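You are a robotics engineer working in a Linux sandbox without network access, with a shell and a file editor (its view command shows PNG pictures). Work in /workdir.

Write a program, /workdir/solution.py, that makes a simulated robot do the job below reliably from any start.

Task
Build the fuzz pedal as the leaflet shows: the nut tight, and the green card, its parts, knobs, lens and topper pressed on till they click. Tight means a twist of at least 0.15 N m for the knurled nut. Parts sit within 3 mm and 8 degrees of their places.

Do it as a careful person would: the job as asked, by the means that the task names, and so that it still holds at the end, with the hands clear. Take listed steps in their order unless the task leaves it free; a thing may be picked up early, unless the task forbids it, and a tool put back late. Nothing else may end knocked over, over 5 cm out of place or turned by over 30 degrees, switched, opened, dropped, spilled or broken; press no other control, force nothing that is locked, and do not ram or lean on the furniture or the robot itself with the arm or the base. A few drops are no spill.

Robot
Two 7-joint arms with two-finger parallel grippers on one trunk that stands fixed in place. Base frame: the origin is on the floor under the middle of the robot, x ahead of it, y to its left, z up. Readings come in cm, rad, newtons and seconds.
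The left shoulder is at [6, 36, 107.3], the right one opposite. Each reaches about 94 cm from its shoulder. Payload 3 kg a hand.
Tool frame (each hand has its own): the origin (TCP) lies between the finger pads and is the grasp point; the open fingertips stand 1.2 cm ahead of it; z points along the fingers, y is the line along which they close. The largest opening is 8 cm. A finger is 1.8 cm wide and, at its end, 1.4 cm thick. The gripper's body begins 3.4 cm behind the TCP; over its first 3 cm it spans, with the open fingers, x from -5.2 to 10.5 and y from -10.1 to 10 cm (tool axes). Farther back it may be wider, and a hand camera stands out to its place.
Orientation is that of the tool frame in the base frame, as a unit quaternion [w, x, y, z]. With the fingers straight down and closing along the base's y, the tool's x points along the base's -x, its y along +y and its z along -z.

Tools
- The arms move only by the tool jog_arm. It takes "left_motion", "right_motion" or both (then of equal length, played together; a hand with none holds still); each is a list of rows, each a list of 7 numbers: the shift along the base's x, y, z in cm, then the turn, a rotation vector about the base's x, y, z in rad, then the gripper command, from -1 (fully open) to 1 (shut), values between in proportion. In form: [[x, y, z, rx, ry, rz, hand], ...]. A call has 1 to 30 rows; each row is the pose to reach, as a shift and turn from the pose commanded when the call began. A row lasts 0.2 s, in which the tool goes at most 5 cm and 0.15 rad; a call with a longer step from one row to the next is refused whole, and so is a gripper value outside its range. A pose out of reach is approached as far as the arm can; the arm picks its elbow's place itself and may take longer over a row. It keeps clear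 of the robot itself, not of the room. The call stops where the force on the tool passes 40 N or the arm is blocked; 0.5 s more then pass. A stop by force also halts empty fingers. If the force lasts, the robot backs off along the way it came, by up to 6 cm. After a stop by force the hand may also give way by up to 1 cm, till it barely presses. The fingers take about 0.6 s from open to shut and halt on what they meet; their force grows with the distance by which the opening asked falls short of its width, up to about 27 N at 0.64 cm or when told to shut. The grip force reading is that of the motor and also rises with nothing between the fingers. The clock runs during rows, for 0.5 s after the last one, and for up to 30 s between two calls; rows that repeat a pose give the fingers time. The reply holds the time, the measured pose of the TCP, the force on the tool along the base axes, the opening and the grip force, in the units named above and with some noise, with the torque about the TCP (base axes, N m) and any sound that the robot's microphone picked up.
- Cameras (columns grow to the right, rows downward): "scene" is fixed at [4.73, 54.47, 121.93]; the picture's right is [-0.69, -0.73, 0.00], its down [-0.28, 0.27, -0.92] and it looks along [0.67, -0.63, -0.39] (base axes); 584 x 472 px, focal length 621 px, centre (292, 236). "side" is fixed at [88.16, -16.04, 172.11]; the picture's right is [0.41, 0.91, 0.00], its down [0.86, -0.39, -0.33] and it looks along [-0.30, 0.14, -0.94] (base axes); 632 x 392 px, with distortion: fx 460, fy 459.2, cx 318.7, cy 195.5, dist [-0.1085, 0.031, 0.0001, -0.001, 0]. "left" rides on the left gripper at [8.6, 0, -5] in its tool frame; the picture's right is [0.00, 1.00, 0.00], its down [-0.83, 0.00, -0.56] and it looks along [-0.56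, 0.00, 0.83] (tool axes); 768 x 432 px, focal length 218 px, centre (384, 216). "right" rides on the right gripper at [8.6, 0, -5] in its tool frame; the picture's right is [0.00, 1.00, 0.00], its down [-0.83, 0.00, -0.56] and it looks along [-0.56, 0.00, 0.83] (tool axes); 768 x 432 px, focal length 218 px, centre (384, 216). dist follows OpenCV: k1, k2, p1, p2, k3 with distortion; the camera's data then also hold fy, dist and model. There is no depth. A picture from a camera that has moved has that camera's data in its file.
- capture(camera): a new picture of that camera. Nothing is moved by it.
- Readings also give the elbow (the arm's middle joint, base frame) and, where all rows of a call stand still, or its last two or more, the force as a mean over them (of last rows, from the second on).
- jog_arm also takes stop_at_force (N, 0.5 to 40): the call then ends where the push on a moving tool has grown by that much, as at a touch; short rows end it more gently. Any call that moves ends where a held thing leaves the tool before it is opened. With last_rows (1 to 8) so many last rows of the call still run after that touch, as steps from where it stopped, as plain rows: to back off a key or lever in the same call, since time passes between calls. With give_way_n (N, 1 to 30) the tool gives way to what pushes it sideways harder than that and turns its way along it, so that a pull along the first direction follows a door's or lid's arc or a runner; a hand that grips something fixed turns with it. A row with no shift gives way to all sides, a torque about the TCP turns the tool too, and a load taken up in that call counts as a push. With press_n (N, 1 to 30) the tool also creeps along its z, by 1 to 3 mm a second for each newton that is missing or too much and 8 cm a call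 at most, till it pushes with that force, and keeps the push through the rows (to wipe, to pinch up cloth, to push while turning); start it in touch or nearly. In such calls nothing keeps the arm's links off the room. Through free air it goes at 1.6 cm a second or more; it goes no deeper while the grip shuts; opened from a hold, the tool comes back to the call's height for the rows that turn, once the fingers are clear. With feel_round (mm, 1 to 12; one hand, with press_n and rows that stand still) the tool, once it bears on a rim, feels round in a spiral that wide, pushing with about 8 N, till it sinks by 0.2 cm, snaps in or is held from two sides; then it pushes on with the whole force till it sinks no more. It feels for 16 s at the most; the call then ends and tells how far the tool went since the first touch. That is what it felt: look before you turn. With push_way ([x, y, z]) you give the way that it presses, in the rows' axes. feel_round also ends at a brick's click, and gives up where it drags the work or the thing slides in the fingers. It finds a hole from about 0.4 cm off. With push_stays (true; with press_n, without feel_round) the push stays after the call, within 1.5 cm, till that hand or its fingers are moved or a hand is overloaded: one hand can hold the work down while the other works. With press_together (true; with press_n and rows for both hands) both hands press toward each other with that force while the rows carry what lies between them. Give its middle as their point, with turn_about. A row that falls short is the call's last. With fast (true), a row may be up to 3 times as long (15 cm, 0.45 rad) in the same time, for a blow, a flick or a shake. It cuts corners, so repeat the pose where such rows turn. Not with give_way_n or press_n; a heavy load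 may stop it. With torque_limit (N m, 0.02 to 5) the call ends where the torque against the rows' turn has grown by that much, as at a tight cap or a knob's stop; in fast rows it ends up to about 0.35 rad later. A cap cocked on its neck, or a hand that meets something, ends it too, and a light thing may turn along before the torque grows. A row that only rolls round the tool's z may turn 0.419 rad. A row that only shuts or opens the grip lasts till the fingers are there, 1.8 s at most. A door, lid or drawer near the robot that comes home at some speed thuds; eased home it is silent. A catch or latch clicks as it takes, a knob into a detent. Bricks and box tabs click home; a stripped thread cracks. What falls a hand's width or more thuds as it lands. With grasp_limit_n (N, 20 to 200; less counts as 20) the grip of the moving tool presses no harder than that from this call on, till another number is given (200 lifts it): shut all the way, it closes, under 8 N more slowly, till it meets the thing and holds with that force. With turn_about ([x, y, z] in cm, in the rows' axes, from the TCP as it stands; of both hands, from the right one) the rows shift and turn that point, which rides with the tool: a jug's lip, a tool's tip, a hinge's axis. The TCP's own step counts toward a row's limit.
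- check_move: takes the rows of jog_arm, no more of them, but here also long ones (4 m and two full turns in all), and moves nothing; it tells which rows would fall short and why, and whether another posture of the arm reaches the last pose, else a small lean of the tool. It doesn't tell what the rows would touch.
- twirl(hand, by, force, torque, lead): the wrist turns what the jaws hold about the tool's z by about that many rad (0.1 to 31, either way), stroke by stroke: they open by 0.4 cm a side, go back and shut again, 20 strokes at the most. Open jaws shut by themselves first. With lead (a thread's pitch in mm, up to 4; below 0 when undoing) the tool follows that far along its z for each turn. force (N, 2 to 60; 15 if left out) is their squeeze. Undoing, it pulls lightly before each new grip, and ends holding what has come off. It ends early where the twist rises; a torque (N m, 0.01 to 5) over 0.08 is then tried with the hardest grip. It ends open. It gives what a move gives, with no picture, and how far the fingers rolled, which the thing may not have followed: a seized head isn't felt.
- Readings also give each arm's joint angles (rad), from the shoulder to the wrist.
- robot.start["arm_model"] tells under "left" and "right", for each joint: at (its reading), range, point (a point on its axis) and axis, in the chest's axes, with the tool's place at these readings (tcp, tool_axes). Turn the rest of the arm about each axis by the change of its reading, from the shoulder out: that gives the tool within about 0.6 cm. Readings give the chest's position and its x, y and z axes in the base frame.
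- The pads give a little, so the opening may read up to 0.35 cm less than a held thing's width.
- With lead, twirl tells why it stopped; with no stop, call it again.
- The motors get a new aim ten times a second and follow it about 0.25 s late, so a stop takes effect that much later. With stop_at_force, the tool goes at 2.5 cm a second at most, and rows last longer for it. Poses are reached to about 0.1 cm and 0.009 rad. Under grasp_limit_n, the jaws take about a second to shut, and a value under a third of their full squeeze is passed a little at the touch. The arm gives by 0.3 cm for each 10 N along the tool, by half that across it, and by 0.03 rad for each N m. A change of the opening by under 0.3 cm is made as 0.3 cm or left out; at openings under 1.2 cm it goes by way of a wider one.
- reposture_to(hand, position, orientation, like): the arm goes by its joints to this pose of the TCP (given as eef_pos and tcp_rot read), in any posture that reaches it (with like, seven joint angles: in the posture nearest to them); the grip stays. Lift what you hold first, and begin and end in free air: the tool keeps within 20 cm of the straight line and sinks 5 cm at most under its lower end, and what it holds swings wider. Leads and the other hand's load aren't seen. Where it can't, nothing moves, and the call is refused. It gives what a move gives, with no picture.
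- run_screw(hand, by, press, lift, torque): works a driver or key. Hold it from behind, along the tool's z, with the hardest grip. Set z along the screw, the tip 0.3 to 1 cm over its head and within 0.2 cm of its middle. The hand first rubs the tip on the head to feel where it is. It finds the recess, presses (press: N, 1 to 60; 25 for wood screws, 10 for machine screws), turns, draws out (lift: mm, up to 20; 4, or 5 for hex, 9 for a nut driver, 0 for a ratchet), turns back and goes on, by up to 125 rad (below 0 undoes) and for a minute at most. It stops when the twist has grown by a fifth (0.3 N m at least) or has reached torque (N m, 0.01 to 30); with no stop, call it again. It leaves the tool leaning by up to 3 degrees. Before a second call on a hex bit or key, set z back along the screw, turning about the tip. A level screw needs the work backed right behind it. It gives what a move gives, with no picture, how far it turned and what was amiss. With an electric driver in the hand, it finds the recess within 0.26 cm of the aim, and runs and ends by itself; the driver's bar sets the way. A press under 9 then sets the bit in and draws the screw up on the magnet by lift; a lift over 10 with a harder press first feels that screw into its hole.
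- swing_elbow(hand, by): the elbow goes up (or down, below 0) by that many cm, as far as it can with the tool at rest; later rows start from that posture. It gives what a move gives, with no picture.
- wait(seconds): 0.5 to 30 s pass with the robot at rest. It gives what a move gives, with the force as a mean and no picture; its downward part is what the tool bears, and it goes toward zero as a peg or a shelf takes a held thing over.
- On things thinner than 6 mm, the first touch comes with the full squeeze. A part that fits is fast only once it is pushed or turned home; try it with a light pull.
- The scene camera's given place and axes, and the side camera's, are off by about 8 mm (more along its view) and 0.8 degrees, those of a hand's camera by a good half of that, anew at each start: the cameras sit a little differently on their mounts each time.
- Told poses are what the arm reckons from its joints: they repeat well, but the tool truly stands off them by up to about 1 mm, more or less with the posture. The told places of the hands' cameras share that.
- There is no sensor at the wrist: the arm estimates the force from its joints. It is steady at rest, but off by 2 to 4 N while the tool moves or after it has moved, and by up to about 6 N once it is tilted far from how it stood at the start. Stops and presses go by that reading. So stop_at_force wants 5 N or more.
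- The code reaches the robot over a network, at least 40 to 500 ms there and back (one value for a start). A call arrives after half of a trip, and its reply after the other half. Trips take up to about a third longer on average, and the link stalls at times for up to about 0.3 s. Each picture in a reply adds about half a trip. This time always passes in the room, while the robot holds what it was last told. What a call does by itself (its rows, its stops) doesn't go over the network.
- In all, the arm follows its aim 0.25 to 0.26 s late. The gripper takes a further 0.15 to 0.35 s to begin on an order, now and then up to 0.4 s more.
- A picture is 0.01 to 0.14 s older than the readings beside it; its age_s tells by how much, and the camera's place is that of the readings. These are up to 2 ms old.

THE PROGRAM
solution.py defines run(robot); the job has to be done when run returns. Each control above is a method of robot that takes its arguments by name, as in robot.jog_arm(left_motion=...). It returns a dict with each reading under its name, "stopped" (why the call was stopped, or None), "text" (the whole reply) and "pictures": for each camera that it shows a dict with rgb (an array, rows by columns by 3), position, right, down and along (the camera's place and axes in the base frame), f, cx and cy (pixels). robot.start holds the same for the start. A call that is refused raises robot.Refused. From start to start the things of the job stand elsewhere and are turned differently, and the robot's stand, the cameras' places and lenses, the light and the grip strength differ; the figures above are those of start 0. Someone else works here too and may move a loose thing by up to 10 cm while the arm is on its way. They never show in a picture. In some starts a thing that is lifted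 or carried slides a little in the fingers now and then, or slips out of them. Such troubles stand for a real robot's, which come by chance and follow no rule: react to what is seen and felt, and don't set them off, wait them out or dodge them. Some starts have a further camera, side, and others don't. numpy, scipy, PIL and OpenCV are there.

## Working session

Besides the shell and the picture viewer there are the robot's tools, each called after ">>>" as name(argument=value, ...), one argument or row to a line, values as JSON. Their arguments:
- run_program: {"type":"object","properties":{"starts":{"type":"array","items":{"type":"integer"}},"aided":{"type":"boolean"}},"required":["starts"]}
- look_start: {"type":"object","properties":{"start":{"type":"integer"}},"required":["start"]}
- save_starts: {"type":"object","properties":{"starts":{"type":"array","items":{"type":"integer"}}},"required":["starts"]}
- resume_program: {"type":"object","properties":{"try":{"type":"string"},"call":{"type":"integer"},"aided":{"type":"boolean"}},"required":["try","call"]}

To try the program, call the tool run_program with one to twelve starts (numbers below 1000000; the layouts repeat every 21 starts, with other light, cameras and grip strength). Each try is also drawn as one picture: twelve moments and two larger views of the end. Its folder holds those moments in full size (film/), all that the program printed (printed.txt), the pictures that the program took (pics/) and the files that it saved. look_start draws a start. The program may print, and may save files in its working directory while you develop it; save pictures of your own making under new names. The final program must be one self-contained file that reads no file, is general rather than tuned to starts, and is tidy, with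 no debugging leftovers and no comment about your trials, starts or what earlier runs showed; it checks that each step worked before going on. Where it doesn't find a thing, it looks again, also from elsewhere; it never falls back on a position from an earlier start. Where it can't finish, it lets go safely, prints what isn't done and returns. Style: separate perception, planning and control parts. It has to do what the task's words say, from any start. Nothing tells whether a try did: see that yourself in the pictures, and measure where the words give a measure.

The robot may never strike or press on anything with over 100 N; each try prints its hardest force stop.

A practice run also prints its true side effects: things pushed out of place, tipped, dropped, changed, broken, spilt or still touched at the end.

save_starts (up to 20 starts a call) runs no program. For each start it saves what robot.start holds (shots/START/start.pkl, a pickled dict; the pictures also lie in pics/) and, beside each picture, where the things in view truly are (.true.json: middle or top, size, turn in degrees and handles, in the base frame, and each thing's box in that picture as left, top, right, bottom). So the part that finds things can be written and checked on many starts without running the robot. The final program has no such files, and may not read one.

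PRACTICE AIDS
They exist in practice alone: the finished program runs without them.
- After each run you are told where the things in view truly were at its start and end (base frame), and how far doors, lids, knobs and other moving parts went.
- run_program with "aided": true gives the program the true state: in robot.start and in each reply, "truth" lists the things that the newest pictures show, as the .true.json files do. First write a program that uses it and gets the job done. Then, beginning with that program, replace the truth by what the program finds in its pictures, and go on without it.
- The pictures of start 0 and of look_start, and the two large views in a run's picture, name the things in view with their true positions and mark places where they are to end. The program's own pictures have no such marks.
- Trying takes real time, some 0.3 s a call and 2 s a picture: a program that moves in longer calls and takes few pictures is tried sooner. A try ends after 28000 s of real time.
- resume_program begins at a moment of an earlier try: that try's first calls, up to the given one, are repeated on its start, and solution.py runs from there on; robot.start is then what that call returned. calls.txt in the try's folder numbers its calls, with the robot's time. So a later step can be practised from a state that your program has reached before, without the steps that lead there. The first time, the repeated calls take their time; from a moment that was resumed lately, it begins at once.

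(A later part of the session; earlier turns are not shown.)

>>> look_start(
  start=3,
)

```text
time: 0.0
left_eef_pos: [40.82, 4.39, 108.78]
left_tcp_rot: [0.0, -0.001, 1.0, -0.002]
left_wrist_force: [0.0, 0.0, 0.0]
left_torque: [0.0, 0.0, 0.0]
left_width: 8.0
left_gripper_force: 0.1
left_joint angles: [0.562, -0.248, 0.164, 2.297, 0.049, 1.087, 0.7]
left_elbow: [5.4, 34.81, 139.88]
right_eef_pos: [50.11, -37.61, 109.32]
right_tcp_rot: [0.0, 0.0, 1.0, 0.0]
right_wrist_force: [0.0, 0.0, 0.0]
right_torque: [0.0, 0.0, 0.0]
right_width: 8.0
right_gripper_force: 0.0
right_joint angles: [-0.033, -0.339, -0.003, 2.374, -0.002, 1.105, -0.035]
right_elbow: [3.31, -35.89, 139.81]
chest position: [-0.0, 0.02, 107.3]
chest axes: [[1.0, 0.0, 0.0], [0.0, 1.0, 0.0], [0.0, 0.0, 1.0]]
pictures: runs/003_start3/pics/000_scene.png, runs/003_start3/pics/000_right.png, runs/003_start3/pics/000_left.png, runs/003_start3/pics/000_side.png
```

```bash
cd /workdir; cat > tmp/list.py <<'E'
import json,glob,sys
def load(s):
    d={}
    for f in glob.glob(f'shots/{s}/pics/*.true.json'):
        for t in json.load(open(f))['things']:
            d[(t['name'],tuple(t.get('centre',t.get('top'))))]=t
    return [d[k] for k in sorted(d)]
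if __name__=='__main__':
  for s in range(0,24):
    T=load(s)
    card=[t for t in T if 'card' in t['name']][0]
    cx,cy=card['centre'][:2]
    out=[]
    for t in T:
        n=t['name'].split()[-1][:4]
        out.append('%s(%.1f,%.1f,%.1f y%d%s)'%(n,t['centre'][0]-cx,t['centre'][1]-cy,t['centre'][2],t['yaw'],' T%d'%t['tilt'] if t['tilt'] else ''))
    print(s,len(T),card['centre'],' '.join(out))
E
python3 tmp/list.py
```

```text
0 16 [64.2, 12.2, 78.8] spac(-5.3,15.4,75.9 y53) spac(-1.5,17.7,75.9 y-2) spac(11.1,0.8,75.9 y-28) spac(11.5,14.6,75.5 y-73 T90) chip(7.8,-44.0,76.4 y117) capa(-10.3,-37.0,76.4 y-163 T90) capa(3.6,-46.9,76.4 y66 T90) nut(-7.9,-50.4,76.4 y90) lens(-2.8,-49.2,76.5 y-15) batt(8.2,9.1,76.9 y8) card(0.0,0.0,78.8 y-90) cove(-1.0,-9.1,77.8 y87) knob(-11.8,-44.0,75.9 y-92 T90) knob(0.0,-34.2,76.7 y-90) knob(9.6,-48.7,76.7 y92) wash(5.8,-40.7,77.0 y-90)
1 16 [64.2, 7.2, 78.8] spac(-11.1,2.0,75.9 y-169) spac(-9.3,11.4,76.9 y160) spac(-7.1,19.8,75.9 y142) spac(8.9,4.0,76.9 y-137) chip(-10.4,-37.2,76.4 y-46) capa(0.2,-27.7,76.6 y-90) capa(11.8,-33.1,75.6 y7 T180) nut(-5.9,-51.4,76.4 y13) lens(0.5,-50.7,76.5 y122) batt(6.9,11.4,76.9 y-95) card(0.0,0.0,78.8 y-90) cove(-2.0,-11.5,77.8 y-90) knob(-11.9,-46.5,75.7 y28) knob(-11.9,-27.1,75.7 y-121) knob(-6.9,-43.2,76.7 y53) wash(5.8,-40.7,77.0 y-90)
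2 16 [54.2, 17.2, 78.8] spac(-10.0,14.8,75.9 y-14) spac(-6.7,13.2,76.9 y28) spac(4.0,6.0,76.9 y-163) spac(11.2,-1.8,75.9 y17) chip(10.1,-43.8,76.4 y51) capa(3.3,-49.3,76.4 y166 T90) capa(8.5,-47.6,76.4 y158 T90) nut(-2.0,-45.6,76.4 y71) lens(11.6,-29.3,75.6 y-92 T90) batt(8.4,13.3,76.9 y-147) card(0.0,0.0,78.8 y-90) cove(0.0,-8.4,77.8 y-90) knob(-12.6,-29.8,75.9 y-78 T90) knob(-11.6,-32.7,75.7 y-20) knob(5.8,-34.2,76.7 y-90) wash(5.8,-40.7,77.0 y-90)
3 16 [59.2, 12.2, 78.8] spac(-8.8,12.8,76.9 y-99) spac(-6.6,19.4,75.9 y-110) spac(-2.8,16.0,75.9 y-35) spac(6.3,15.7,75.9 y-61) chip(6.2,-27.7,77.0 y-90) capa(-9.1,-48.9,76.4 y-128 T90) capa(-2.5,-51.1,76.4 y38 T90) nut(0.0,-40.7,76.4 y-90) lens(8.8,-49.0,76.5 y-167) batt(13.3,5.8,75.9 y-12) card(0.0,0.0,78.8 y-90) cove(0.0,-8.4,77.8 y-90) knob(-7.8,-43.3,76.7 y24) knob(-0.8,-46.9,76.7 y85) knob(4.9,-46.9,76.7 y-142) wash(5.8,-40.7,77.0 y-90)
4 16 [54.2, 7.2, 78.8] spac(-10.1,6.0,76.9 y135) spac(-8.8,18.3,75.9 y-29) spac(-8.7,-3.1,76.9 y65) spac(4.2,4.7,76.9 y-145) chip(10.3,-19.1,76.4 y42) capa(-11.5,-38.7,75.4 y19 T90) capa(-9.4,-19.2,76.4 y105 T90) nut(-10.1,-50.0,76.4 y0) lens(-4.2,-50.0,76.5 y-170) batt(13.2,10.0,75.9 y-103) card(0.0,0.0,78.8 y-90) cove(0.0,-8.4,77.8 y-90) knob(-12.5,-28.8,75.9 y99 T90) knob(-0.5,-46.2,76.7 y-159) knob(5.9,-46.6,76.7 y173) wash(5.8,-40.7,77.0 y-90)
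5 16 [69.2, 22.2, 78.8] spac(-10.0,16.5,75.9 y8) spac(8.8,-4.4,76.9 y7) spac(10.5,16.7,75.9 y42) spac(12.5,-1.8,75.9 y123) chip(6.2,-27.7,77.0 y-90) capa(-12.8,-31.2,75.4 y-52 T90) capa(2.0,-50.1,76.4 y79 T90) nut(-11.5,-43.2,75.9 y-65 T27) lens(-8.7,-49.1,76.5 y49) batt(-9.4,9.3,76.9 y132) card(0.0,0.0,78.8 y-90) cove(0.0,-8.4,77.8 y-90) knob(-1.4,-46.3,76.7 y57) knob(6.2,-47.4,76.7 y121) knob(7.2,-51.3,76.7 y118) wash(5.8,-40.7,77.0 y-90)
6 16 [54.2, 22.2, 78.8] spac(1.1,17.2,75.9 y24) spac(9.7,14.7,75.9 y79) spac(11.6,-0.9,75.9 y-32) spac(11.8,6.0,75.9 y-68) chip(10.0,-19.0,76.4 y58) capa(-5.8,-27.7,76.6 y-90) capa(11.6,-40.1,75.6 y0) nut(-11.3,-45.9,76.0 y-176 T31) lens(9.6,-44.0,76.5 y75) batt(-1.2,12.4,76.9 y-85) card(0.0,0.0,78.8 y-90) cove(-3.9,-11.4,77.8 y-93) knob(-11.5,-39.0,75.9 y-109 T86) knob(-4.1,-50.5,76.7 y-43) knob(4.7,-47.8,76.7 y-83) wash(5.8,-40.7,77.0 y-90)
7 16 [54.2, 7.2, 78.8] spac(-9.7,0.1,76.9 y-54) spac(2.2,5.0,76.9 y128) spac(5.0,16.9,75.9 y-155) spac(7.9,-3.3,76.9 y-86) chip(1.0,-44.1,76.4 y-127) capa(-11.7,-30.6,75.4 y-155 T90) capa(4.2,-51.1,76.4 y119 T90) nut(-11.0,-46.6,76.1 y1 T38) lens(-5.0,-52.1,76.5 y-10) batt(12.2,14.9,75.9 y-163) card(0.0,0.0,78.8 y-90) cove(0.0,-8.4,77.8 y-90) knob(-11.6,-40.7,75.7 y-69) knob(-5.2,-45.1,76.7 y90) knob(8.8,-45.9,76.7 y119) wash(5.8,-40.7,77.0 y-90)
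8 16 [59.2, 7.2, 78.8] spac(-9.4,5.5,76.9 y-2) spac(-4.1,19.7,75.9 y-84) spac(-0.2,5.5,76.9 y-107) spac(13.6,8.4,75.9 y104) chip(-5.1,-48.0,76.4 y-111) capa(-12.8,-21.1,75.4 y-35 T90) capa(-12.2,-27.7,75.4 y-11 T90) nut(-11.4,-38.6,75.9 y130 T28) lens(9.8,-43.5,76.5 y-72) batt(11.4,-4.8,76.6 y63 T18) card(0.0,0.0,78.8 y-90) cove(0.0,-8.4,77.8 y-90) knob(-11.7,-33.4,76.1 y-138 T37) knob(-5.8,-34.2,76.7 y-90) knob(-3.4,-44.6,76.7 y-94) wash(5.8,-40.7,77.0 y-90)
9 16 [64.2, 12.2, 78.8] spac(-3.8,19.1,75.9 y-131) spac(0.8,7.7,76.9 y-180) spac(1.7,14.9,75.9 y-120) spac(11.1,1.2,75.9 y-81) chip(-10.3,-19.4,76.4 y169) capa(-5.8,-27.7,76.6 y-90) capa(12.1,-43.7,75.6 y12) nut(2.6,-46.8,76.4 y129) lens(8.4,-44.2,76.5 y179) batt(10.9,6.2,76.8 y-46 T23) card(0.0,0.0,78.8 y-90) cove(-5.5,-10.8,77.8 y95) knob(-10.4,-29.7,76.7 y-179) knob(-9.9,-46.4,76.7 y-2) knob(0.0,-34.2,76.7 y-90) wash(5.8,-40.7,77.0 y-90)
10 16 [74.2, 12.2, 78.8] spac(-9.9,17.4,75.9 y-163) spac(-2.2,4.7,76.9 y57) spac(4.8,16.9,75.9 y-77) spac(10.4,5.0,76.9 y83) chip(10.4,-36.2,76.4 y-9) capa(-11.2,-27.1,75.7 y178 T43) capa(2.0,-48.6,76.4 y99 T90) nut(8.5,-49.9,76.4 y-23) lens(-11.7,-36.9,75.5 y86) batt(-5.3,20.6,75.9 y14) card(0.0,0.0,78.8 y-90) cove(0.0,-8.4,77.8 y-90) knob(-12.8,-19.9,75.9 y-93 T90) knob(-12.5,-46.5,75.9 y-105 T87) knob(-4.0,-44.2,76.7 y53) wash(5.8,-40.7,77.0 y-90)
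11 16 [54.2, 17.2, 78.8] spac(-10.0,2.1,76.9 y-149) spac(-1.9,18.9,75.9 y30) spac(7.0,4.4,76.9 y64) spac(7.1,15.2,75.9 y119) chip(1.7,-43.9,76.4 y77) capa(-11.7,-41.6,75.4 y46 T90) capa(-7.4,-49.5,76.4 y-96 T90) nut(8.1,-50.3,76.4 y1) lens(-2.9,-48.0,76.5 y12) batt(1.8,10.9,76.9 y-17) card(0.0,0.0,78.8 y-90) cove(0.0,-8.4,77.8 y-90) knob(0.0,-34.2,76.7 y-90) knob(3.5,-50.9,76.7 y-62) knob(10.1,-43.3,76.7 y104) wash(5.8,-40.7,77.0 y-90)
12 16 [69.2, 27.2, 78.8] spac(-9.9,-0.4,76.9 y146) spac(-0.7,10.3,76.9 y-74) spac(2.8,5.0,76.9 y170) spac(13.0,1.5,75.9 y55) chip(-10.2,-29.1,76.4 y-48) capa(-9.8,-36.6,76.4 y-1 T90) capa(12.3,-33.0,75.9 y18 T90) nut(2.7,-46.8,76.4 y-149) lens(-11.7,-20.9,75.5 y-83) batt(-9.3,17.5,75.9 y23) card(0.0,0.0,78.8 y-90) cove(0.0,-8.4,77.8 y-90) knob(-6.4,-50.6,76.7 y-115) knob(-5.8,-34.2,76.7 y-90) knob(-5.4,-46.6,76.7 y80) wash(5.8,-40.7,77.0 y-90)
13 16 [69.2, 12.2, 78.8] spac(1.1,4.7,76.9 y28) spac(1.8,14.7,75.9 y-111) spac(7.6,13.2,76.9 y-10) spac(13.5,10.7,75.9 y24) chip(-2.8,-44.5,76.4 y46) capa(-12.6,-22.0,75.6 y128) capa(9.8,-46.5,76.4 y-78 T90) nut(3.6,-51.3,76.4 y176) lens(-11.4,-39.2,75.5 y-5) batt(-3.6,15.5,76.3 y76 T28) card(0.0,0.0,78.8 y-90) cove(0.0,-8.4,77.8 y-90) knob(-11.4,-44.0,75.9 y-92 T90) knob(-8.1,-49.8,76.7 y-45) knob(-1.6,-49.9,76.7 y-98) wash(5.8,-40.7,77.0 y-90)
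14 16 [49.2, 17.2, 78.8] spac(-8.3,14.7,75.9 y-157) spac(9.1,-4.4,76.9 y25) spac(9.2,4.1,76.9 y161) spac(13.8,5.8,75.9 y-170) chip(6.2,-27.7,77.0 y-90) capa(-11.1,-29.4,76.0 y165 T90) capa(5.0,-49.6,76.4 y-26 T90) nut(0.0,-49.6,76.4 y125) lens(-12.2,-47.0,75.6 y76 T90) batt(3.5,17.3,75.9 y-135) card(0.0,0.0,78.8 y-90) cove(0.0,-8.4,77.8 y-90) knob(-11.8,-38.6,75.7 y-6) knob(-11.7,-42.8,75.7 y179) knob(5.8,-34.2,76.7 y-90) wash(5.8,-40.7,77.0 y-90)
15 16 [54.2, 12.2, 78.8] spac(-0.6,5.7,76.9 y20) spac(0.5,20.5,75.9 y-57) spac(7.8,12.8,76.9 y154) spac(12.4,7.9,75.9 y68) chip(13.3,-36.2,75.4 y-168 T90) capa(-11.6,-39.5,75.4 y-33 T90) capa(2.6,-47.6,76.4 y98 T90) nut(-11.5,-32.3,75.9 y-33 T27) lens(-11.8,-47.8,75.5 y-76) batt(-10.2,-0.5,76.9 y-99) card(0.0,0.0,78.8 y-90) cove(0.0,-8.4,77.8 y-90) knob(-3.4,-42.9,76.7 y173) knob(9.1,-50.5,76.7 y-71) knob(10.1,-19.6,76.7 y85) wash(5.8,-40.7,77.0 y-90)
16 16 [49.2, 27.2, 78.8] spac(9.5,1.1,76.9 y-68) spac(10.1,5.4,76.9 y-119) spac(12.2,8.0,75.9 y173) spac(12.8,12.2,75.5 y95 T90) chip(9.6,-18.6,76.4 y-107) capa(-11.4,-20.7,75.4 y-176 T90) capa(0.2,-27.7,76.6 y-90) nut(3.4,-45.3,76.4 y71) lens(-11.2,-43.9,75.5 y-94) batt(2.1,17.7,75.9 y172) card(0.0,0.0,78.8 y-90) cove(-6.2,-8.4,77.8 y-94) knob(-12.7,-37.5,75.9 y92 T90) knob(-6.5,-49.1,76.7 y15) knob(0.9,-51.6,76.7 y-100) wash(5.8,-40.7,77.0 y-90)
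17 16 [64.2, 17.2, 78.8] spac(4.7,14.7,75.9 y-86) spac(8.0,4.3,76.9 y-128) spac(10.5,15.4,75.9 y-169) spac(12.5,-4.4,75.9 y-1) chip(12.5,-33.1,75.4 y7 T90) capa(-3.7,-52.1,76.4 y-85 T90) capa(6.2,-45.2,76.4 y-24 T90) nut(-11.1,-36.8,76.1 y148 T35) lens(-2.8,-44.7,76.5 y17) batt(0.4,6.8,76.9 y10) card(0.0,0.0,78.8 y-90) cove(0.0,-8.4,77.8 y-90) knob(-12.5,-21.0,75.9 y99 T90) knob(-9.5,-48.7,76.7 y68) knob(9.4,-51.3,76.7 y-149) wash(5.8,-40.7,77.0 y-90)
18 16 [64.2, 12.2, 78.8] spac(-8.2,9.3,76.9 y-49) spac(-5.7,16.3,75.9 y-153) spac(-2.9,10.6,76.9 y142) spac(13.7,4.1,75.9 y17) chip(-5.3,-48.6,76.4 y101) capa(-11.9,-33.6,75.4 y-160 T90) capa(-0.4,-44.1,76.4 y164 T90) nut(11.2,-50.0,76.0 y10 T32) lens(-11.7,-21.4,75.5 y-121) batt(9.1,13.2,76.9 y81) card(0.0,0.0,78.8 y-90) cove(0.0,-8.4,77.8 y-90) knob(-3.7,-45.1,76.7 y-86) knob(-0.2,-48.4,76.7 y-25) knob(9.2,-44.7,76.7 y-149) wash(5.8,-40.7,77.0 y-90)
19 16 [59.2, 12.2, 78.8] spac(-2.5,16.4,75.9 y-127) spac(2.8,9.8,76.9 y144) spac(9.0,-1.5,76.9 y178) spac(14.2,7.2,75.9 y-141) chip(-3.1,-42.5,76.4 y-94) capa(-9.6,-18.3,76.4 y27 T90) capa(3.2,-46.9,76.4 y-130 T90) nut(-6.3,-49.6,76.4 y-68) lens(10.2,-46.4,76.5 y35) batt(4.5,19.2,75.9 y-25) card(0.0,0.0,78.8 y-90) cove(0.0,-8.4,77.8 y-90) knob(-6.9,-44.9,76.7 y-120) knob(0.0,-34.2,76.7 y-90) knob(5.8,-34.2,76.7 y-90) wash(5.8,-40.7,77.0 y-90)
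20 16 [69.2, 12.2, 78.8] spac(-4.5,10.9,76.9 y0) spac(-3.9,15.5,75.9 y-150) spac(7.9,-1.2,76.9 y5) spac(13.3,-2.0,75.9 y-90) chip(-11.1,-30.9,76.0 y151 T90) capa(-9.6,-19.3,76.4 y55 T90) capa(-5.8,-27.7,76.6 y-90) nut(-10.1,-46.1,76.4 y104) lens(6.9,-49.5,76.5 y0) batt(-10.3,4.3,76.9 y-81) card(0.0,0.0,78.8 y-90) cove(0.0,-8.4,77.8 y-90) knob(-7.4,-51.0,76.7 y180) knob(6.0,-46.0,76.7 y-177) knob(10.3,-48.1,76.7 y-53) wash(5.8,-40.7,77.0 y-90)
21 16 [64.2, 12.2, 78.8] spac(-5.3,15.4,75.9 y53) spac(-1.5,17.7,75.9 y-2) spac(11.1,0.8,75.9 y-28) spac(11.5,14.6,75.5 y-73 T90) chip(7.8,-44.0,76.4 y117) capa(-10.3,-37.0,76.4 y-163 T90) capa(3.6,-46.9,76.4 y66 T90) nut(-7.9,-50.4,76.4 y90) lens(-2.8,-49.2,76.5 y-15) batt(8.2,9.1,76.9 y8) card(0.0,0.0,78.8 y-90) cove(-1.0,-9.1,77.8 y87) knob(-11.8,-44.0,75.9 y-92 T90) knob(0.0,-34.2,76.7 y-90) knob(9.6,-48.7,76.7 y92) wash(5.8,-40.7,77.0 y-90)
22 16 [64.2, 7.2, 78.8] spac(-11.1,2.0,75.9 y-169) spac(-9.3,11.4,76.9 y160) spac(-7.1,19.8,75.9 y142) spac(8.9,4.0,76.9 y-137) chip(-10.4,-37.2,76.4 y-46) capa(0.2,-27.7,76.6 y-90) capa(11.8,-33.1,75.6 y7 T180) nut(-5.9,-51.4,76.4 y13) lens(0.5,-50.7,76.5 y122) batt(6.9,11.4,76.9 y-95) card(0.0,0.0,78.8 y-90) cove(-2.0,-11.5,77.8 y-90) knob(-11.9,-46.5,75.7 y28) knob(-11.9,-27.1,75.7 y-121) knob(-6.9,-43.2,76.7 y53) wash(5.8,-40.7,77.0 y-90)
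23 16 [54.2, 17.2, 78.8] spac(-10.0,14.8,75.9 y-14) spac(-6.7,13.2,76.9 y28) spac(4.0,6.0,76.9 y-163) spac(11.2,-1.8,75.9 y17) chip(10.1,-43.8,76.4 y51) capa(3.3,-49.3,76.4 y166 T90) capa(8.5,-47.6,76.4 y158 T90) nut(-2.0,-45.6,76.4 y71) lens(11.6,-29.3,75.6 y-92 T90) batt(8.4,13.3,76.9 y-147) card(0.0,0.0,78.8 y-90) cove(0.0,-8.4,77.8 y-90) knob(-12.6,-29.8,75.9 y-78 T90) knob(-11.6,-32.7,75.7 y-20) knob(5.8,-34.2,76.7 y-90) wash(5.8,-40.7,77.0 y-90)
```

View /workdir/runs/003_start3/pics/000_side.png

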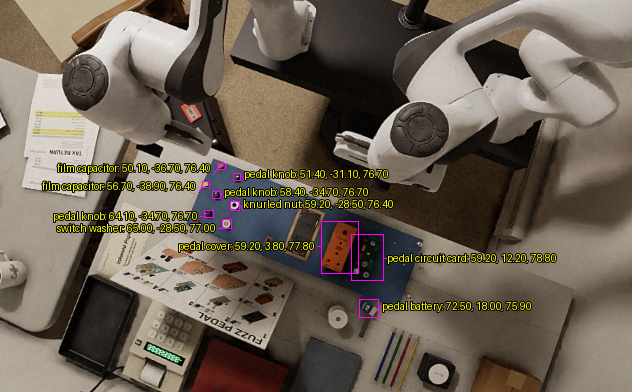

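```bash
cd /workdir; cat > tmp/geo.py <<'E'
import pickle,numpy as np
s=pickle.load(open('shots/0/start.pkl','rb'))
def ray(c,u,v): return c['position'], c['along']+c['right']*(u-c['cx'])/c['f']+c['down']*(v-c['cy'])/c['f']
def onz(c,u,v,z):
    p,d=ray(c,u,v); return p+d*(z-p[2])/d[2]
def tri(*rs):
    A=np.zeros((3,3));b=np.zeros(3)
    for p,d in rs:
        d=d/np.linalg.norm(d);M=np.eye(3)-np.outer(d,d);A+=M;b+=M@p
    return np.linalg.solve(A,b)
sc=s['scene'];l=s['left']
print('bl',onz(sc,222,278,75),onz(l,337,222,75)); print('br',onz(sc,376,222,75))
print('tl',tri(ray(sc,176,108),ray(l,322,398))); print('tr',tri(ray(sc,343,85),ray(l,41,392)))
print('mat',onz(l,488,84,76),onz(l,478,208,76),onz(l,26,80,76),onz(sc,176,418,76),onz(sc,91,338,76),onz(sc,495,254,76),onz(sc,403,220,76))
print('table edge',onz(l,400,59,75))
E
python3 tmp/geo.py; python3 -c "
import cv2
a=cv2.imread('shots/0/pics/000_left.png')
cv2.imwrite('tmp/a.png',cv2.resize(a[50:410,10:530],None,fx=3,fy=3,interpolation=cv2.INTER_CUBIC))
"
```

```text
Traceback (most recent call last):
  File "/workdir/tmp/geo.py", line 11, in <module>
    sc=s['scene'];l=s['left']
       ~^^^^^^^^^
KeyError: 'scene'
```

View /workdir/tmp/a.png

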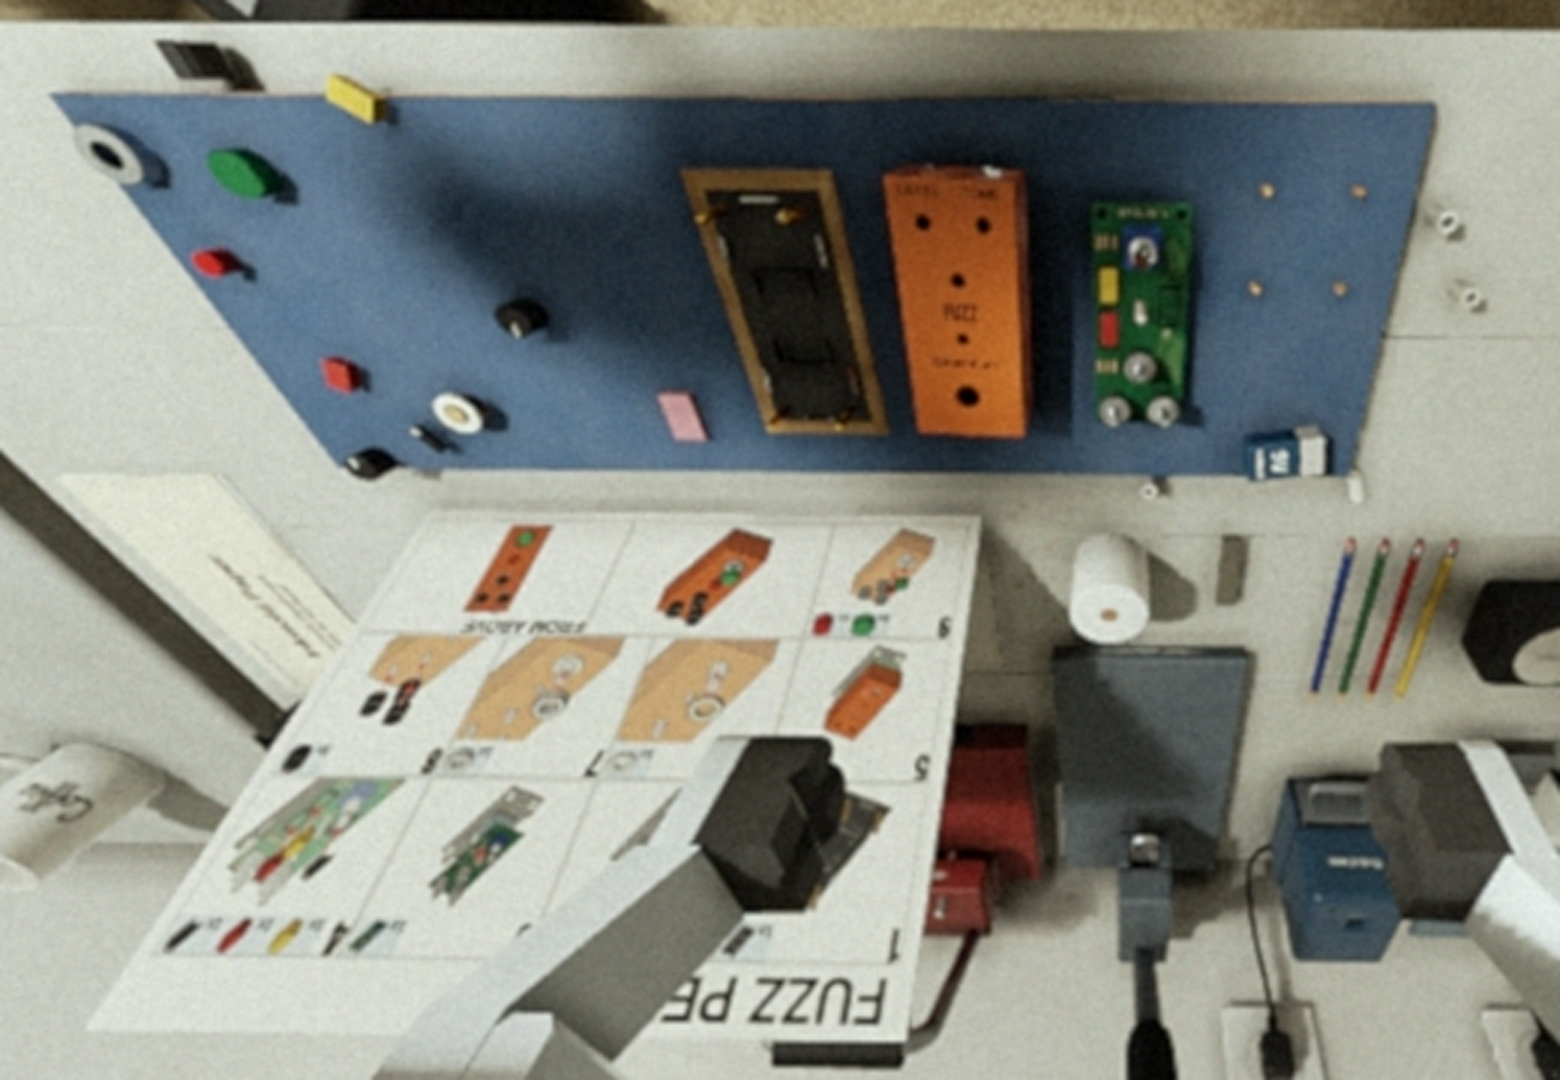

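```bash
cd /workdir; sed -i "s/sc=s\['scene'\];l=s\['left'\]/sc=s['pictures']['scene'];l=s['pictures']['left']/" tmp/geo.py; python3 tmp/geo.py; python3 - <<'E'
import pickle,numpy as np
for s in range(0,40):
    d=pickle.load(open(f'/workdir/shots/{s}/start.pkl','rb'))
    p=d['pictures']
    print(s,d['left_eef_pos'],d['left_tcp_rot'],d['right_eef_pos'],d['right_tcp_rot'],{k:(v['rgb'].shape[:2],v['f'],'D' if 'dist' in v else '') for k,v in p.items()}, p['scene']['position'])
E
```

```text
bl [80.26113495 -0.64397767 75.        ] [79.33752897  1.128219   75.        ]
br [ 78.88589668 -38.99600796  75.        ]
tl [ 83.22252128   4.03341407 103.62179527]
tr [102.61559643 -53.70898897  97.6354113 ]
mat [54.25461611 26.05398901 76.        ] [75.26295638 29.68351568 76.        ] [ 53.65388685 -39.71609421  76.        ] [54.49393558 25.43326249 76.        ] [76.45214546 24.59899652 76.        ] [ 52.96992494 -40.4383961   76.        ] [ 74.2727338  -41.81506098  76.        ]
table edge [51.29577349 13.37395865 75.        ]
0 [60.84, 11.16, 107.42] [0.0, 0.0, 1.0, 0.0] [44.97, -29.87, 99.73] [0.001, 0.001, 1.0, 0.0] {'scene': ((472, 584), 621.4, ''), 'right': ((432, 768), 218.1, ''), 'left': ((432, 768), 218.1, ''), 'side': ((392, 632), 460.0, 'D')} [  4.73  54.47 121.93]
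1 [40.69, 5.64, 109.76] [0.0, 0.0, 1.0, 0.0] [47.35, -36.12, 100.82] [0.0, 0.0, 1.0, 0.0] {'scene': ((472, 584), 606.0, ''), 'right': ((432, 768), 218.1, ''), 'left': ((432, 768), 218.1, ''), 'side': ((392, 632), 420.8, 'D')} [ 20.82 -78.7  126.72]
2 [64.22, 24.79, 102.23] [0.0, 0.0, 1.0, 0.0] [54.49, -33.71, 109.39] [0.0, 0.0, 1.0, 0.0] {'scene': ((472, 584), 627.7, ''), 'right': ((432, 768), 218.1, ''), 'left': ((432, 768), 218.1, ''), 'side': ((392, 632), 479.4, 'D')} [ 16.82 -81.33 109.17]
3 [40.82, 4.39, 108.78] [0.0, -0.001, 1.0, -0.002] [50.11, -37.61, 109.32] [0.0, 0.0, 1.0, 0.0] {'scene': ((472, 584), 648.4, ''), 'right': ((432, 768), 218.1, ''), 'left': ((432, 768), 218.1, ''), 'side': ((392, 632), 359.5, 'D')} [ -1.02  57.8  126.75]
4 [65.3, 13.11, 101.17] [0.0, 0.0, 1.0, 0.0] [41.92, -37.03, 109.11] [0.001, 0.001, 1.0, 0.0] {'scene': ((472, 584), 608.5, ''), 'right': ((432, 768), 218.1, ''), 'left': ((432, 768), 218.1, ''), 'side': ((392, 632), 456.3, 'D')} [ 15.51 -87.59 107.42]
5 [55.85, 21.85, 105.61] [0.0, 0.002, 1.0, 0.0] [54.01, -35.46, 110.04] [-0.001, 0.0, 1.0, 0.0] {'scene': ((472, 584), 584.3, ''), 'right': ((432, 768), 218.1, ''), 'left': ((432, 768), 218.1, ''), 'side': ((392, 632), 479.4, 'D')} [  0.41 -60.12 122.18]
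6 [54.09, 16.22, 102.92] [0.0, 0.0, 1.0, 0.0] [45.8, -24.07, 108.74] [0.001, 0.0, 1.0, 0.0] {'scene': ((472, 584), 648.4, ''), 'right': ((432, 768), 218.1, ''), 'left': ((432, 768), 218.1, ''), 'side': ((392, 632), 434.4, 'D')} [ 35.   -76.31 108.33]
7 [54.53, -1.98, 105.93] [0.0, 0.0, 1.0, 0.0] [44.2, -36.14, 108.71] [-0.001, -0.002, 1.0, 0.0] {'scene': ((472, 584), 648.4, ''), 'right': ((432, 768), 218.1, ''), 'left': ((432, 768), 218.1, ''), 'side': ((392, 632), 479.4, 'D')} [ -7.98 -77.9  113.38]
8 [48.32, 4.1, 100.45] [0.0, 0.0, 1.0, 0.0] [44.09, -42.75, 107.51] [0.0, 0.0, 1.0, 0.0] {'scene': ((472, 584), 595.6, ''), 'right': ((432, 768), 218.1, ''), 'left': ((432, 768), 218.1, ''), 'side': ((392, 632), 385.7, 'D')} [ 22.17 -86.57 108.86]
9 [40.84, 4.42, 104.91] [0.0, 0.0, 1.0, 0.0] [56.56, -34.58, 104.07] [0.0, 0.001, 1.0, 0.0] {'scene': ((472, 584), 644.9, ''), 'right': ((432, 768), 218.1, ''), 'left': ((432, 768), 218.1, ''), 'side': ((392, 632), 479.4, 'D')} [ 18.57 -77.38 115.66]
10 [56.74, 20.32, 105.85] [0.0, 0.001, 1.0, 0.0] [48.35, -22.56, 107.08] [0.0, 0.0, 1.0, 0.0] {'scene': ((472, 584), 618.8, ''), 'right': ((432, 768), 218.1, ''), 'left': ((432, 768), 218.1, ''), 'side': ((392, 632), 460.1, 'D')} [  3.91 -67.07 109.45]
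11 [52.08, 17.29, 105.44] [0.0, 0.0, 1.0, 0.0] [55.7, -40.26, 100.71] [0.0, 0.0, 1.0, 0.0] {'scene': ((472, 584), 648.4, ''), 'right': ((432, 768), 218.1, ''), 'left': ((432, 768), 218.1, ''), 'side': ((392, 632), 444.9, 'D')} [ 11.61 -77.21 123.77]
12 [62.04, 29.77, 105.46] [0.0, 0.001, 1.0, 0.0] [67.46, -16.39, 108.44] [0.0, 0.0, 1.0, 0.0] {'scene': ((472, 584), 602.7, ''), 'right': ((432, 768), 218.1, ''), 'left': ((432, 768), 218.1, ''), 'side': ((392, 632), 479.4, 'D')} [  6.22  77.65 105.62]
13 [59.31, 18.34, 106.59] [0.0, 0.0, 1.0, 0.0] [50.37, -27.41, 102.04] [0.0, 0.002, 1.0, 0.001] {'scene': ((472, 584), 596.2, ''), 'right': ((432, 768), 218.1, ''), 'left': ((432, 768), 218.1, ''), 'side': ((392, 632), 479.4, 'D')} [ 16.28  61.3  116.88]
14 [53.67, 16.7, 101.33] [0.0, 0.0, 1.0, 0.0] [51.17, -33.33, 109.81] [0.0, 0.0, 1.0, 0.0] {'scene': ((472, 584), 648.4, ''), 'right': ((432, 768), 218.1, ''), 'left': ((432, 768), 218.1, ''), 'side': ((392, 632), 479.4, 'D')} [  71.41 -114.42  110.62]
15 [48.3, 4.56, 100.42] [0.0, 0.0, 1.0, 0.0] [53.78, -37.53, 108.65] [0.0, 0.0, 1.0, 0.0] {'scene': ((472, 584), 616.1, ''), 'right': ((432, 768), 218.1, ''), 'left': ((432, 768), 218.1, ''), 'side': ((392, 632), 405.4, 'D')} [ 31.66 -87.06 116.36]
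16 [44.1, 28.56, 105.79] [0.001, 0.0, 1.0, 0.0] [59.08, -16.7, 101.61] [0.0, 0.0, 1.0, 0.0] {'scene': ((472, 584), 648.4, ''), 'right': ((432, 768), 218.1, ''), 'left': ((432, 768), 218.1, ''), 'side': ((392, 632), 408.2, 'D')} [ 19.09 -71.48 110.93]
17 [59.52, 20.86, 104.86] [0.0, 0.0, 1.0, 0.0] [48.3, -25.08, 106.3] [0.0, 0.0, 1.0, 0.0] {'scene': ((472, 584), 637.4, ''), 'right': ((432, 768), 218.1, ''), 'left': ((432, 768), 218.1, ''), 'side': ((392, 632), 479.4, 'D')} [ 33.07 -83.04 118.37]
18 [50.28, 11.7, 103.01] [0.0, 0.001, 1.0, 0.0] [46.45, -28.31, 106.88] [-0.001, 0.0, 1.0, 0.0] {'scene': ((472, 584), 648.4, ''), 'right': ((432, 768), 218.1, ''), 'left': ((432, 768), 218.1, ''), 'side': ((392, 632), 372.9, 'D')} [   8.86 -108.55  141.34]
19 [56.53, 13.64, 108.96] [0.0, 0.0, 1.0, 0.0] [49.95, -38.49, 103.57] [0.0, 0.0, 1.0, 0.0] {'scene': ((472, 584), 619.7, ''), 'right': ((432, 768), 218.1, ''), 'left': ((432, 768), 218.1, ''), 'side': ((392, 632), 423.8, 'D')} [ 25.27 -81.99 116.52]
20 [47.85, 7.91, 100.12] [0.0, 0.0, 1.0, 0.0] [53.55, -33.91, 104.55] [0.0, 0.0, 1.0, 0.0] {'scene': ((472, 584), 622.3, ''), 'right': ((432, 768), 218.1, ''), 'left': ((432, 768), 218.1, ''), 'side': ((392, 632), 380.5, 'D')} [ 44.24 -87.22 111.02]
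21 [55.9, 14.16, 101.63] [0.0, 0.001, 1.0, 0.0] [51.46, -31.06, 104.09] [0.0, 0.001, 1.0, 0.0] {'scene': ((472, 584), 613.8, ''), 'right': ((432, 768), 218.1, ''), 'left': ((432, 768), 218.1, ''), 'side': ((392, 632), 394.1, 'D')} [ 12.74  63.22 115.82]
22 [40.73, 5.05, 106.92] [0.0, 0.0, 1.0, 0.0] [48.37, -41.39, 107.2] [0.0, -0.001, 1.0, 0.0] {'scene': ((472, 584), 648.4, ''), 'right': ((432, 768), 218.1, ''), 'left': ((432, 768), 218.1, ''), 'side': ((392, 632), 437.1, 'D')} [  8.9  -76.66 114.23]
23 [53.9, 17.26, 103.66] [0.0, 0.001, 1.0, 0.0] [59.61, -32.29, 104.23] [0.0, 0.001, 1.0, 0.0] {'scene': ((472, 584), 624.7, ''), 'right': ((432, 768), 218.1, ''), 'left': ((432, 768), 218.1, ''), 'side': ((392, 632), 479.4, 'D')} [ 22.17 -79.55 120.47]
24 [40.6, 6.24, 110.05] [0.0, 0.001, 1.0, 0.001] [56.19, -41.44, 104.37] [0.001, 0.0, 1.0, 0.0] {'scene': ((472, 584), 554.2, ''), 'right': ((432, 768), 218.1, ''), 'left': ((432, 768), 218.1, ''), 'side': ((392, 632), 419.3, 'D')} [ 16.11 -81.18 109.72]
25 [48.44, 2.77, 106.6] [0.0, 0.0, 1.0, 0.0] [52.64, -40.64, 110.33] [0.0, 0.001, 1.0, 0.0] {'scene': ((472, 584), 592.1, ''), 'right': ((432, 768), 218.1, ''), 'left': ((432, 768), 218.1, ''), 'side': ((392, 632), 404.0, 'D')} [  6.41 -82.53 112.02]
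26 [66.97, 18.78, 99.91] [0.0, 0.0, 1.0, 0.0] [46.23, -31.05, 100.12] [0.0, 0.0, 1.0, 0.0] {'scene': ((472, 584), 648.4, ''), 'right': ((432, 768), 218.1, ''), 'left': ((432, 768), 218.1, ''), 'side': ((392, 632), 479.4, 'D')} [ 35.23 -79.44 109.22]
27 [54.68, 23.04, 106.49] [0.0, 0.0, 1.0, 0.0] [47.95, -27.65, 102.98] [0.0, 0.0, 1.0, 0.0] {'scene': ((472, 584), 648.4, ''), 'right': ((432, 768), 218.1, ''), 'left': ((432, 768), 218.1, ''), 'side': ((392, 632), 458.8, 'D')} [  8.38  76.51 113.01]
28 [55.52, -0.93, 106.8] [0.0, 0.0, 1.0, 0.0] [38.69, -39.68, 101.17] [0.0, 0.0, 1.0, 0.0] {'scene': ((472, 584), 648.4, ''), 'right': ((432, 768), 218.1, ''), 'left': ((432, 768), 218.1, ''), 'side': ((392, 632), 430.8, 'D')} [  6.14 -85.04 120.07]
29 [48.37, 4.01, 100.33] [0.0, 0.0, 1.0, 0.0] [42.13, -32.35, 102.53] [0.0, 0.0, 1.0, 0.0] {'scene': ((472, 584), 588.0, ''), 'right': ((432, 768), 218.1, ''), 'left': ((432, 768), 218.1, ''), 'side': ((392, 632), 436.3, 'D')} [ 28.57 -88.45 108.05]
30 [53.55, 13.24, 107.99] [0.0, 0.001, 1.0, 0.0] [56.13, -37.55, 106.03] [0.0, 0.001, 1.0, 0.001] {'scene': ((472, 584), 648.4, ''), 'right': ((432, 768), 218.1, ''), 'left': ((432, 768), 218.1, ''), 'side': ((392, 632), 384.9, 'D')} [ 10.05  66.35 109.61]
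31 [53.3, 11.1, 100.26] [-0.001, 0.0, 1.0, 0.001] [48.61, -33.86, 100.17] [0.0, -0.001, 1.0, 0.0] {'scene': ((472, 584), 648.4, ''), 'right': ((432, 768), 218.1, ''), 'left': ((432, 768), 218.1, ''), 'side': ((392, 632), 460.3, 'D')} [ 49.2  -88.6  108.73]
32 [56.01, 20.25, 107.98] [0.0, 0.0, 1.0, 0.0] [52.83, -28.35, 103.05] [0.0, 0.0, 1.0, 0.0] {'scene': ((472, 584), 648.4, ''), 'right': ((432, 768), 218.1, ''), 'left': ((432, 768), 218.1, ''), 'side': ((392, 632), 479.4, 'D')} [  0.2  -67.76 125.86]
33 [56.74, 31.23, 101.16] [0.0, 0.001, 1.0, 0.0] [54.16, -18.05, 109.75] [0.0, 0.0, 1.0, -0.001] {'scene': ((472, 584), 648.4, ''), 'right': ((432, 768), 218.1, ''), 'left': ((432, 768), 218.1, ''), 'side': ((392, 632), 460.6, 'D')} [ -0.5   70.09 111.89]
34 [50.27, 16.99, 104.67] [0.0, 0.0, 1.0, 0.0] [49.39, -32.73, 100.16] [0.0, 0.001, 1.0, 0.0] {'scene': ((472, 584), 584.2, ''), 'right': ((432, 768), 218.1, ''), 'left': ((432, 768), 218.1, ''), 'side': ((392, 632), 479.4, 'D')} [ 11.72  59.69 111.43]
35 [55.21, 21.33, 104.89] [0.0, 0.0, 1.0, 0.0] [55.59, -24.59, 108.8] [0.0, 0.0, 1.0, 0.0] {'scene': ((472, 584), 630.8, ''), 'right': ((432, 768), 218.1, ''), 'left': ((432, 768), 218.1, ''), 'side': ((392, 632), 479.4, 'D')} [ 17.41 -80.   111.45]
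36 [61.59, 3.46, 100.64] [-0.001, 0.0, 1.0, 0.0] [48.26, -37.34, 108.21] [0.0, 0.0, 1.0, 0.0] {'scene': ((472, 584), 600.3, ''), 'right': ((432, 768), 218.1, ''), 'left': ((432, 768), 218.1, ''), 'side': ((392, 632), 479.4, 'D')} [ 12.14 -78.56 125.67]
37 [58.99, 36.11, 110.15] [0.0, 0.001, 1.0, 0.0] [56.41, -23.14, 108.62] [0.0, 0.001, 1.0, 0.0] {'scene': ((472, 584), 640.0, ''), 'right': ((432, 768), 218.1, ''), 'left': ((432, 768), 218.1, ''), 'side': ((392, 632), 439.3, 'D')} [ 25.49 -73.32 108.6 ]
38 [59.85, 15.11, 101.73] [0.0, 0.001, 1.0, 0.0] [57.52, -34.79, 107.41] [0.0, 0.001, 1.0, 0.0] {'scene': ((472, 584), 648.4, ''), 'right': ((432, 768), 218.1, ''), 'left': ((432, 768), 218.1, ''), 'side': ((392, 632), 416.8, 'D')} [  1.14  64.15 120.16]
39 [63.76, 22.98, 103.95] [0.0, 0.0, 1.0, 0.0] [52.73, -30.04, 105.12] [0.001, 0.0, 1.0, 0.0] {'scene': ((472, 584), 626.6, ''), 'right': ((432, 768), 218.1, ''), 'left': ((432, 768), 218.1, ''), 'side': ((392, 632), 445.2, 'D')} [ 30.49 -83.68 123.85]
```

```bash
cd /workdir; mkdir -p dev; cat > dev/lib0.py <<'E'
import numpy as np, time, cv2, os
from scipy.spatial.transform import Rotation as Rot
DOWN=np.array([[-1.,0,0],[0,1,0],[0,0,-1]])
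def Rx(a): return Rot.from_rotvec([a,0,0]).as_matrix()
def Ry(a): return Rot.from_rotvec([0,a,0]).as_matrix()
def Rz(a): return Rot.from_rotvec([0,0,a]).as_matrix()
def qmat(q): return Rot.from_quat([q[1],q[2],q[3],q[0]]).as_matrix()
rad=np.radians
class Arm:
    def __init__(s,robot,side,st):
        s.r=robot;s.side=side;s.st=st;s.grip=-1.0
    @property
    def p(s): return np.array(s.st['last'][s.side+'_eef_pos'],float)
    @property
    def R(s): return qmat(s.st['last'][s.side+'_tcp_rot'])
    @property
    def F(s): return np.array(s.st['last'][s.side+'_wrist_force'],float)
    @property
    def w(s): return s.st['last'][s.side+'_width']
    def note(s,r):
        s.st['last']={**s.st['last'],**r}; return r
    def jog(s,rows,**k):
        return s.note(s.r.jog_arm(**{s.side+'_motion':[[float(x) for x in r] for r in rows]},**k))
    def move(s,p=None,R=None,grip=None,step=3.0,hold=0,**k):
        p=s.p if p is None else np.array(p,float); R=s.R if R is None else R
        if grip is not None: s.grip=grip
        d=p-s.p; rv=Rot.from_matrix(R@s.R.T).as_rotvec()
        n=int(max(1,np.ceil(np.linalg.norm(d)/step),np.ceil(np.linalg.norm(rv)/0.14)))
        if n+hold>30:
            s.move(s.p+d/2,Rot.from_rotvec(rv/2).as_matrix()@s.R,step=step,**k); return s.move(p,R,step=step,hold=hold,**k)
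        rows=[[*(d*i/n),*(rv*i/n),s.grip] for i in range(1,n+1)]
        r=s.jog(rows+[rows[-1]]*hold,**k)
        if r['stopped']: print('stopped',r['stopped'])
        return r
    def shot(s):
        r=s.r.capture(camera=s.side); return r['pictures'][s.side]
    def cam_at(s,c,R,**k):
        return s.move(np.array(c)-R@np.array([8.6,0,-5]),R,**k)
def arms(robot):
    st={'last':dict(robot.start)}
    return Arm(robot,'left',st),Arm(robot,'right',st)
E
cat dev/lib0.py > solution.py; cat >> solution.py <<'E'
def run(robot):
    L,Rr=arms(robot)
    print(os.getcwd(), os.listdir('.'), os.path.exists('/workdir/dev/lib0.py'))
    t=time.time()
    r=L.move([55,25,100]); print(time.time()-t, list(r.keys()), list(r['pictures'])); print(r['text'])
    Rl=Ry(rad(-35))@DOWN
    n=np.array([-np.cos(rad(20)),0,np.sin(rad(20))]); up=np.array([np.sin(rad(20)),0,np.cos(rad(20))])
    for h,ys in ((23,(-31,-19,-7)),(16,(-7,-19,-31)),(8,(-31,-19,-7))):
        for y in ys:
            c=np.array([79.3,y,75])+up*h+n*13.5
            t=time.time(); r=Rr.cam_at(c,Rl,stop_at_force=12) if h==8 else Rr.cam_at(c,Rl); t1=time.time()
            Rr.shot(); print(h,y,Rr.p,r['time'],t1-t,time.time()-t1)
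    Rr.move([60,-15,100])
    Rv=Ry(rad(34))@DOWN
    for c in ([64,-6,96],[64,-6,89],[64,-20,90],[58,-33,90],[70,-31,90]):
        Rr.cam_at(c,Ry(rad(15))@DOWN); Rr.shot(); print(c,Rr.p)
    Rr.move([55,-35,100],DOWN)
    for c in ([60,12,93],[60,3,93],[60,22,90]):
        L.cam_at(c,Ry(rad(15))@DOWN); L.shot(); print(c,L.p)
    L.move([55,25,100],DOWN)
E
```

```text
(no output)
```

>>> run_program(
  starts=[0],
  aided=true,
)

```text
start 0: the program ran to its end; ended at 64 s after 38 calls; force stops 0; side effects: none; picture: runs/004_start0/film.png
truly, at the start (base frame, cm): pedal battery middle [72.4, 21.3, 76.9], turned 8.0 degrees; board spacer middle [75.3, 13.0, 75.9], turned -28.0 degrees; board spacer middle [58.9, 27.6, 75.9], turned 53.0 degrees; board spacer middle [75.7, 26.8, 75.5], turned -73.0 degrees; board spacer middle [62.7, 29.9, 75.9], turned -2.0 degrees; pedal cover middle [63.2, 3.1, 77.8], turned 87.0 degrees; switch washer middle [70.0, -28.5, 77.0], turned -90.0 degrees; pedal circuit card middle [64.2, 12.2, 78.8], turned -90.0 degrees; chip middle [72.0, -31.8, 76.4], turned 117.0 degrees; film capacitor middle [67.8, -34.7, 76.4], turned 66.0 degrees; film capacitor middle [53.9, -24.8, 76.4], turned -163.0 degrees; knurled nut middle [56.3, -38.2, 76.4], turned 90.0 degrees; pedal knob middle [73.8, -36.5, 76.7], turned 92.0 degrees; pedal knob middle [64.2, -22.0, 76.7], turned -90.0 degrees; pedal knob middle [52.4, -31.8, 75.9], turned -92.0 degrees; lamp lens middle [61.4, -37.0, 76.5], turned -15.0 degrees
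truly, at the end (base frame, cm): pedal battery middle [72.4, 21.3, 76.9], turned 8.0 degrees; board spacer middle [75.3, 13.0, 75.9], turned -28.0 degrees; board spacer middle [58.9, 27.6, 75.9], turned 53.0 degrees; board spacer middle [75.7, 26.8, 75.5], turned -73.0 degrees; board spacer middle [62.7, 29.9, 75.9], turned -2.0 degrees; pedal cover middle [63.2, 3.1, 77.8], turned 87.0 degrees; switch washer middle [70.0, -28.5, 77.0], turned -90.0 degrees; pedal circuit card middle [64.2, 12.2, 78.8], turned -90.0 degrees; chip middle [72.0, -31.8, 76.4], turned 117.0 degrees; film capacitor middle [67.8, -34.7, 76.4], turned 66.0 degrees; film capacitor middle [53.9, -24.8, 76.4], turned -163.0 degrees; knurled nut middle [56.3, -38.2, 76.4], turned 90.0 degrees; pedal knob middle [73.8, -36.5, 76.7], turned 92.0 degrees; pedal knob middle [64.2, -22.0, 76.7], turned -90.0 degrees; pedal knob middle [52.4, -31.8, 75.9], turned -92.0 degrees; lamp lens middle [61.4, -37.0, 76.5], turned -15.0 degrees
/workdir/runs/004_start0 ['.link', 'solution.py', 'printed.txt', 'pics'] True
0.6171541213989258 ['stopped', 'text', 'time', 'left_eef_pos', 'left_tcp_rot', 'left_wrist_force', 'left_torque', 'left_width', 'left_gripper_force', 'left_joint angles', 'left_elbow', 'right_eef_pos', 'right_tcp_rot', 'right_wrist_force', 'right_torque', 'right_width', 'right_gripper_force', 'right_joint angles', 'right_elbow', "left joints allow a turn about the tool's z of", 'chest position', 'chest axes', 'truth', 'pictures'] []
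time: 1.9
left_eef_pos: [54.97, 25.01, 99.96]
left_tcp_rot: [0.001, 0.001, 1.0, -0.001]
left_wrist_force: [0.9, -0.9, 0.4]
left_torque: [0.11, 0.01, 0.07]
left_width: 8.0
left_gripper_force: 0.0
left_joint angles: [0.229, -0.047, -0.009, 2.325, 0.002, 0.864, 0.218]
left_elbow: [12.61, 34.5, 139.31]
right_eef_pos: [44.98, -29.88, 99.72]
right_tcp_rot: [0.0, 0.001, 1.0, 0.0]
right_wrist_force: [0.2, -1.5, 0.1]
right_torque: [0.15, 0.13, 0.09]
right_width: 8.0
right_gripper_force: 0.1
right_joint angles: [0.082, -0.365, 0.075, 2.662, 0.037, 0.843, 0.129]
right_elbow: [2.41, -35.69, 139.81]
left joints allow a turn about the tool's z of: [3.84, -1.745]
chest position: [-0.0, -0.01, 107.3]
chest axes: [[1.0, 0.0, -0.0001], [0.0, 1.0, 0.0001], [0.0001, -0.0001, 1.0]]
23 -31 [ 84.48 -30.89 102.19] 6.2 1.2504515647888184 0.785700798034668
23 -19 [ 84.29 -19.19 101.98] 9.1 0.8450887203216553 0.646183967590332
23 -7 [ 84.38  -6.9  102.08] 11.5 0.5777859687805176 0.7253577709197998
16 -7 [82.   -7.06 95.49] 13.5 0.5931053161621094 0.7128720283508301
16 -19 [ 82.1  -18.94  95.55] 16.5 0.7897629737854004 0.703378438949585
16 -31 [ 81.97 -31.02  95.46] 18.9 0.8478720188140869 0.6891109943389893
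8 -31 [ 79.17 -30.94  87.92] 23.2 1.5219330787658691 0.947263240814209
8 -19 [ 79.32 -19.03  87.96] 29.4 2.351414918899536 0.8637864589691162
8 -7 [79.28 -7.   87.98] 35.5 2.0764970779418945 0.9057495594024658
[64, -6, 96] [70.99 -6.07 88.86]
[64, -6, 89] [71.07 -5.97 82.05]
[64, -20, 90] [ 70.99 -19.98  82.91]
[58, -33, 90] [ 64.97 -33.04  82.98]
[70, -31, 90] [ 77.12 -31.01  82.97]
[60, 12, 93] [67.04 12.02 85.99]
[60, 3, 93] [67.03  3.07 85.95]
[60, 22, 90] [67.01 21.91 82.87]
```

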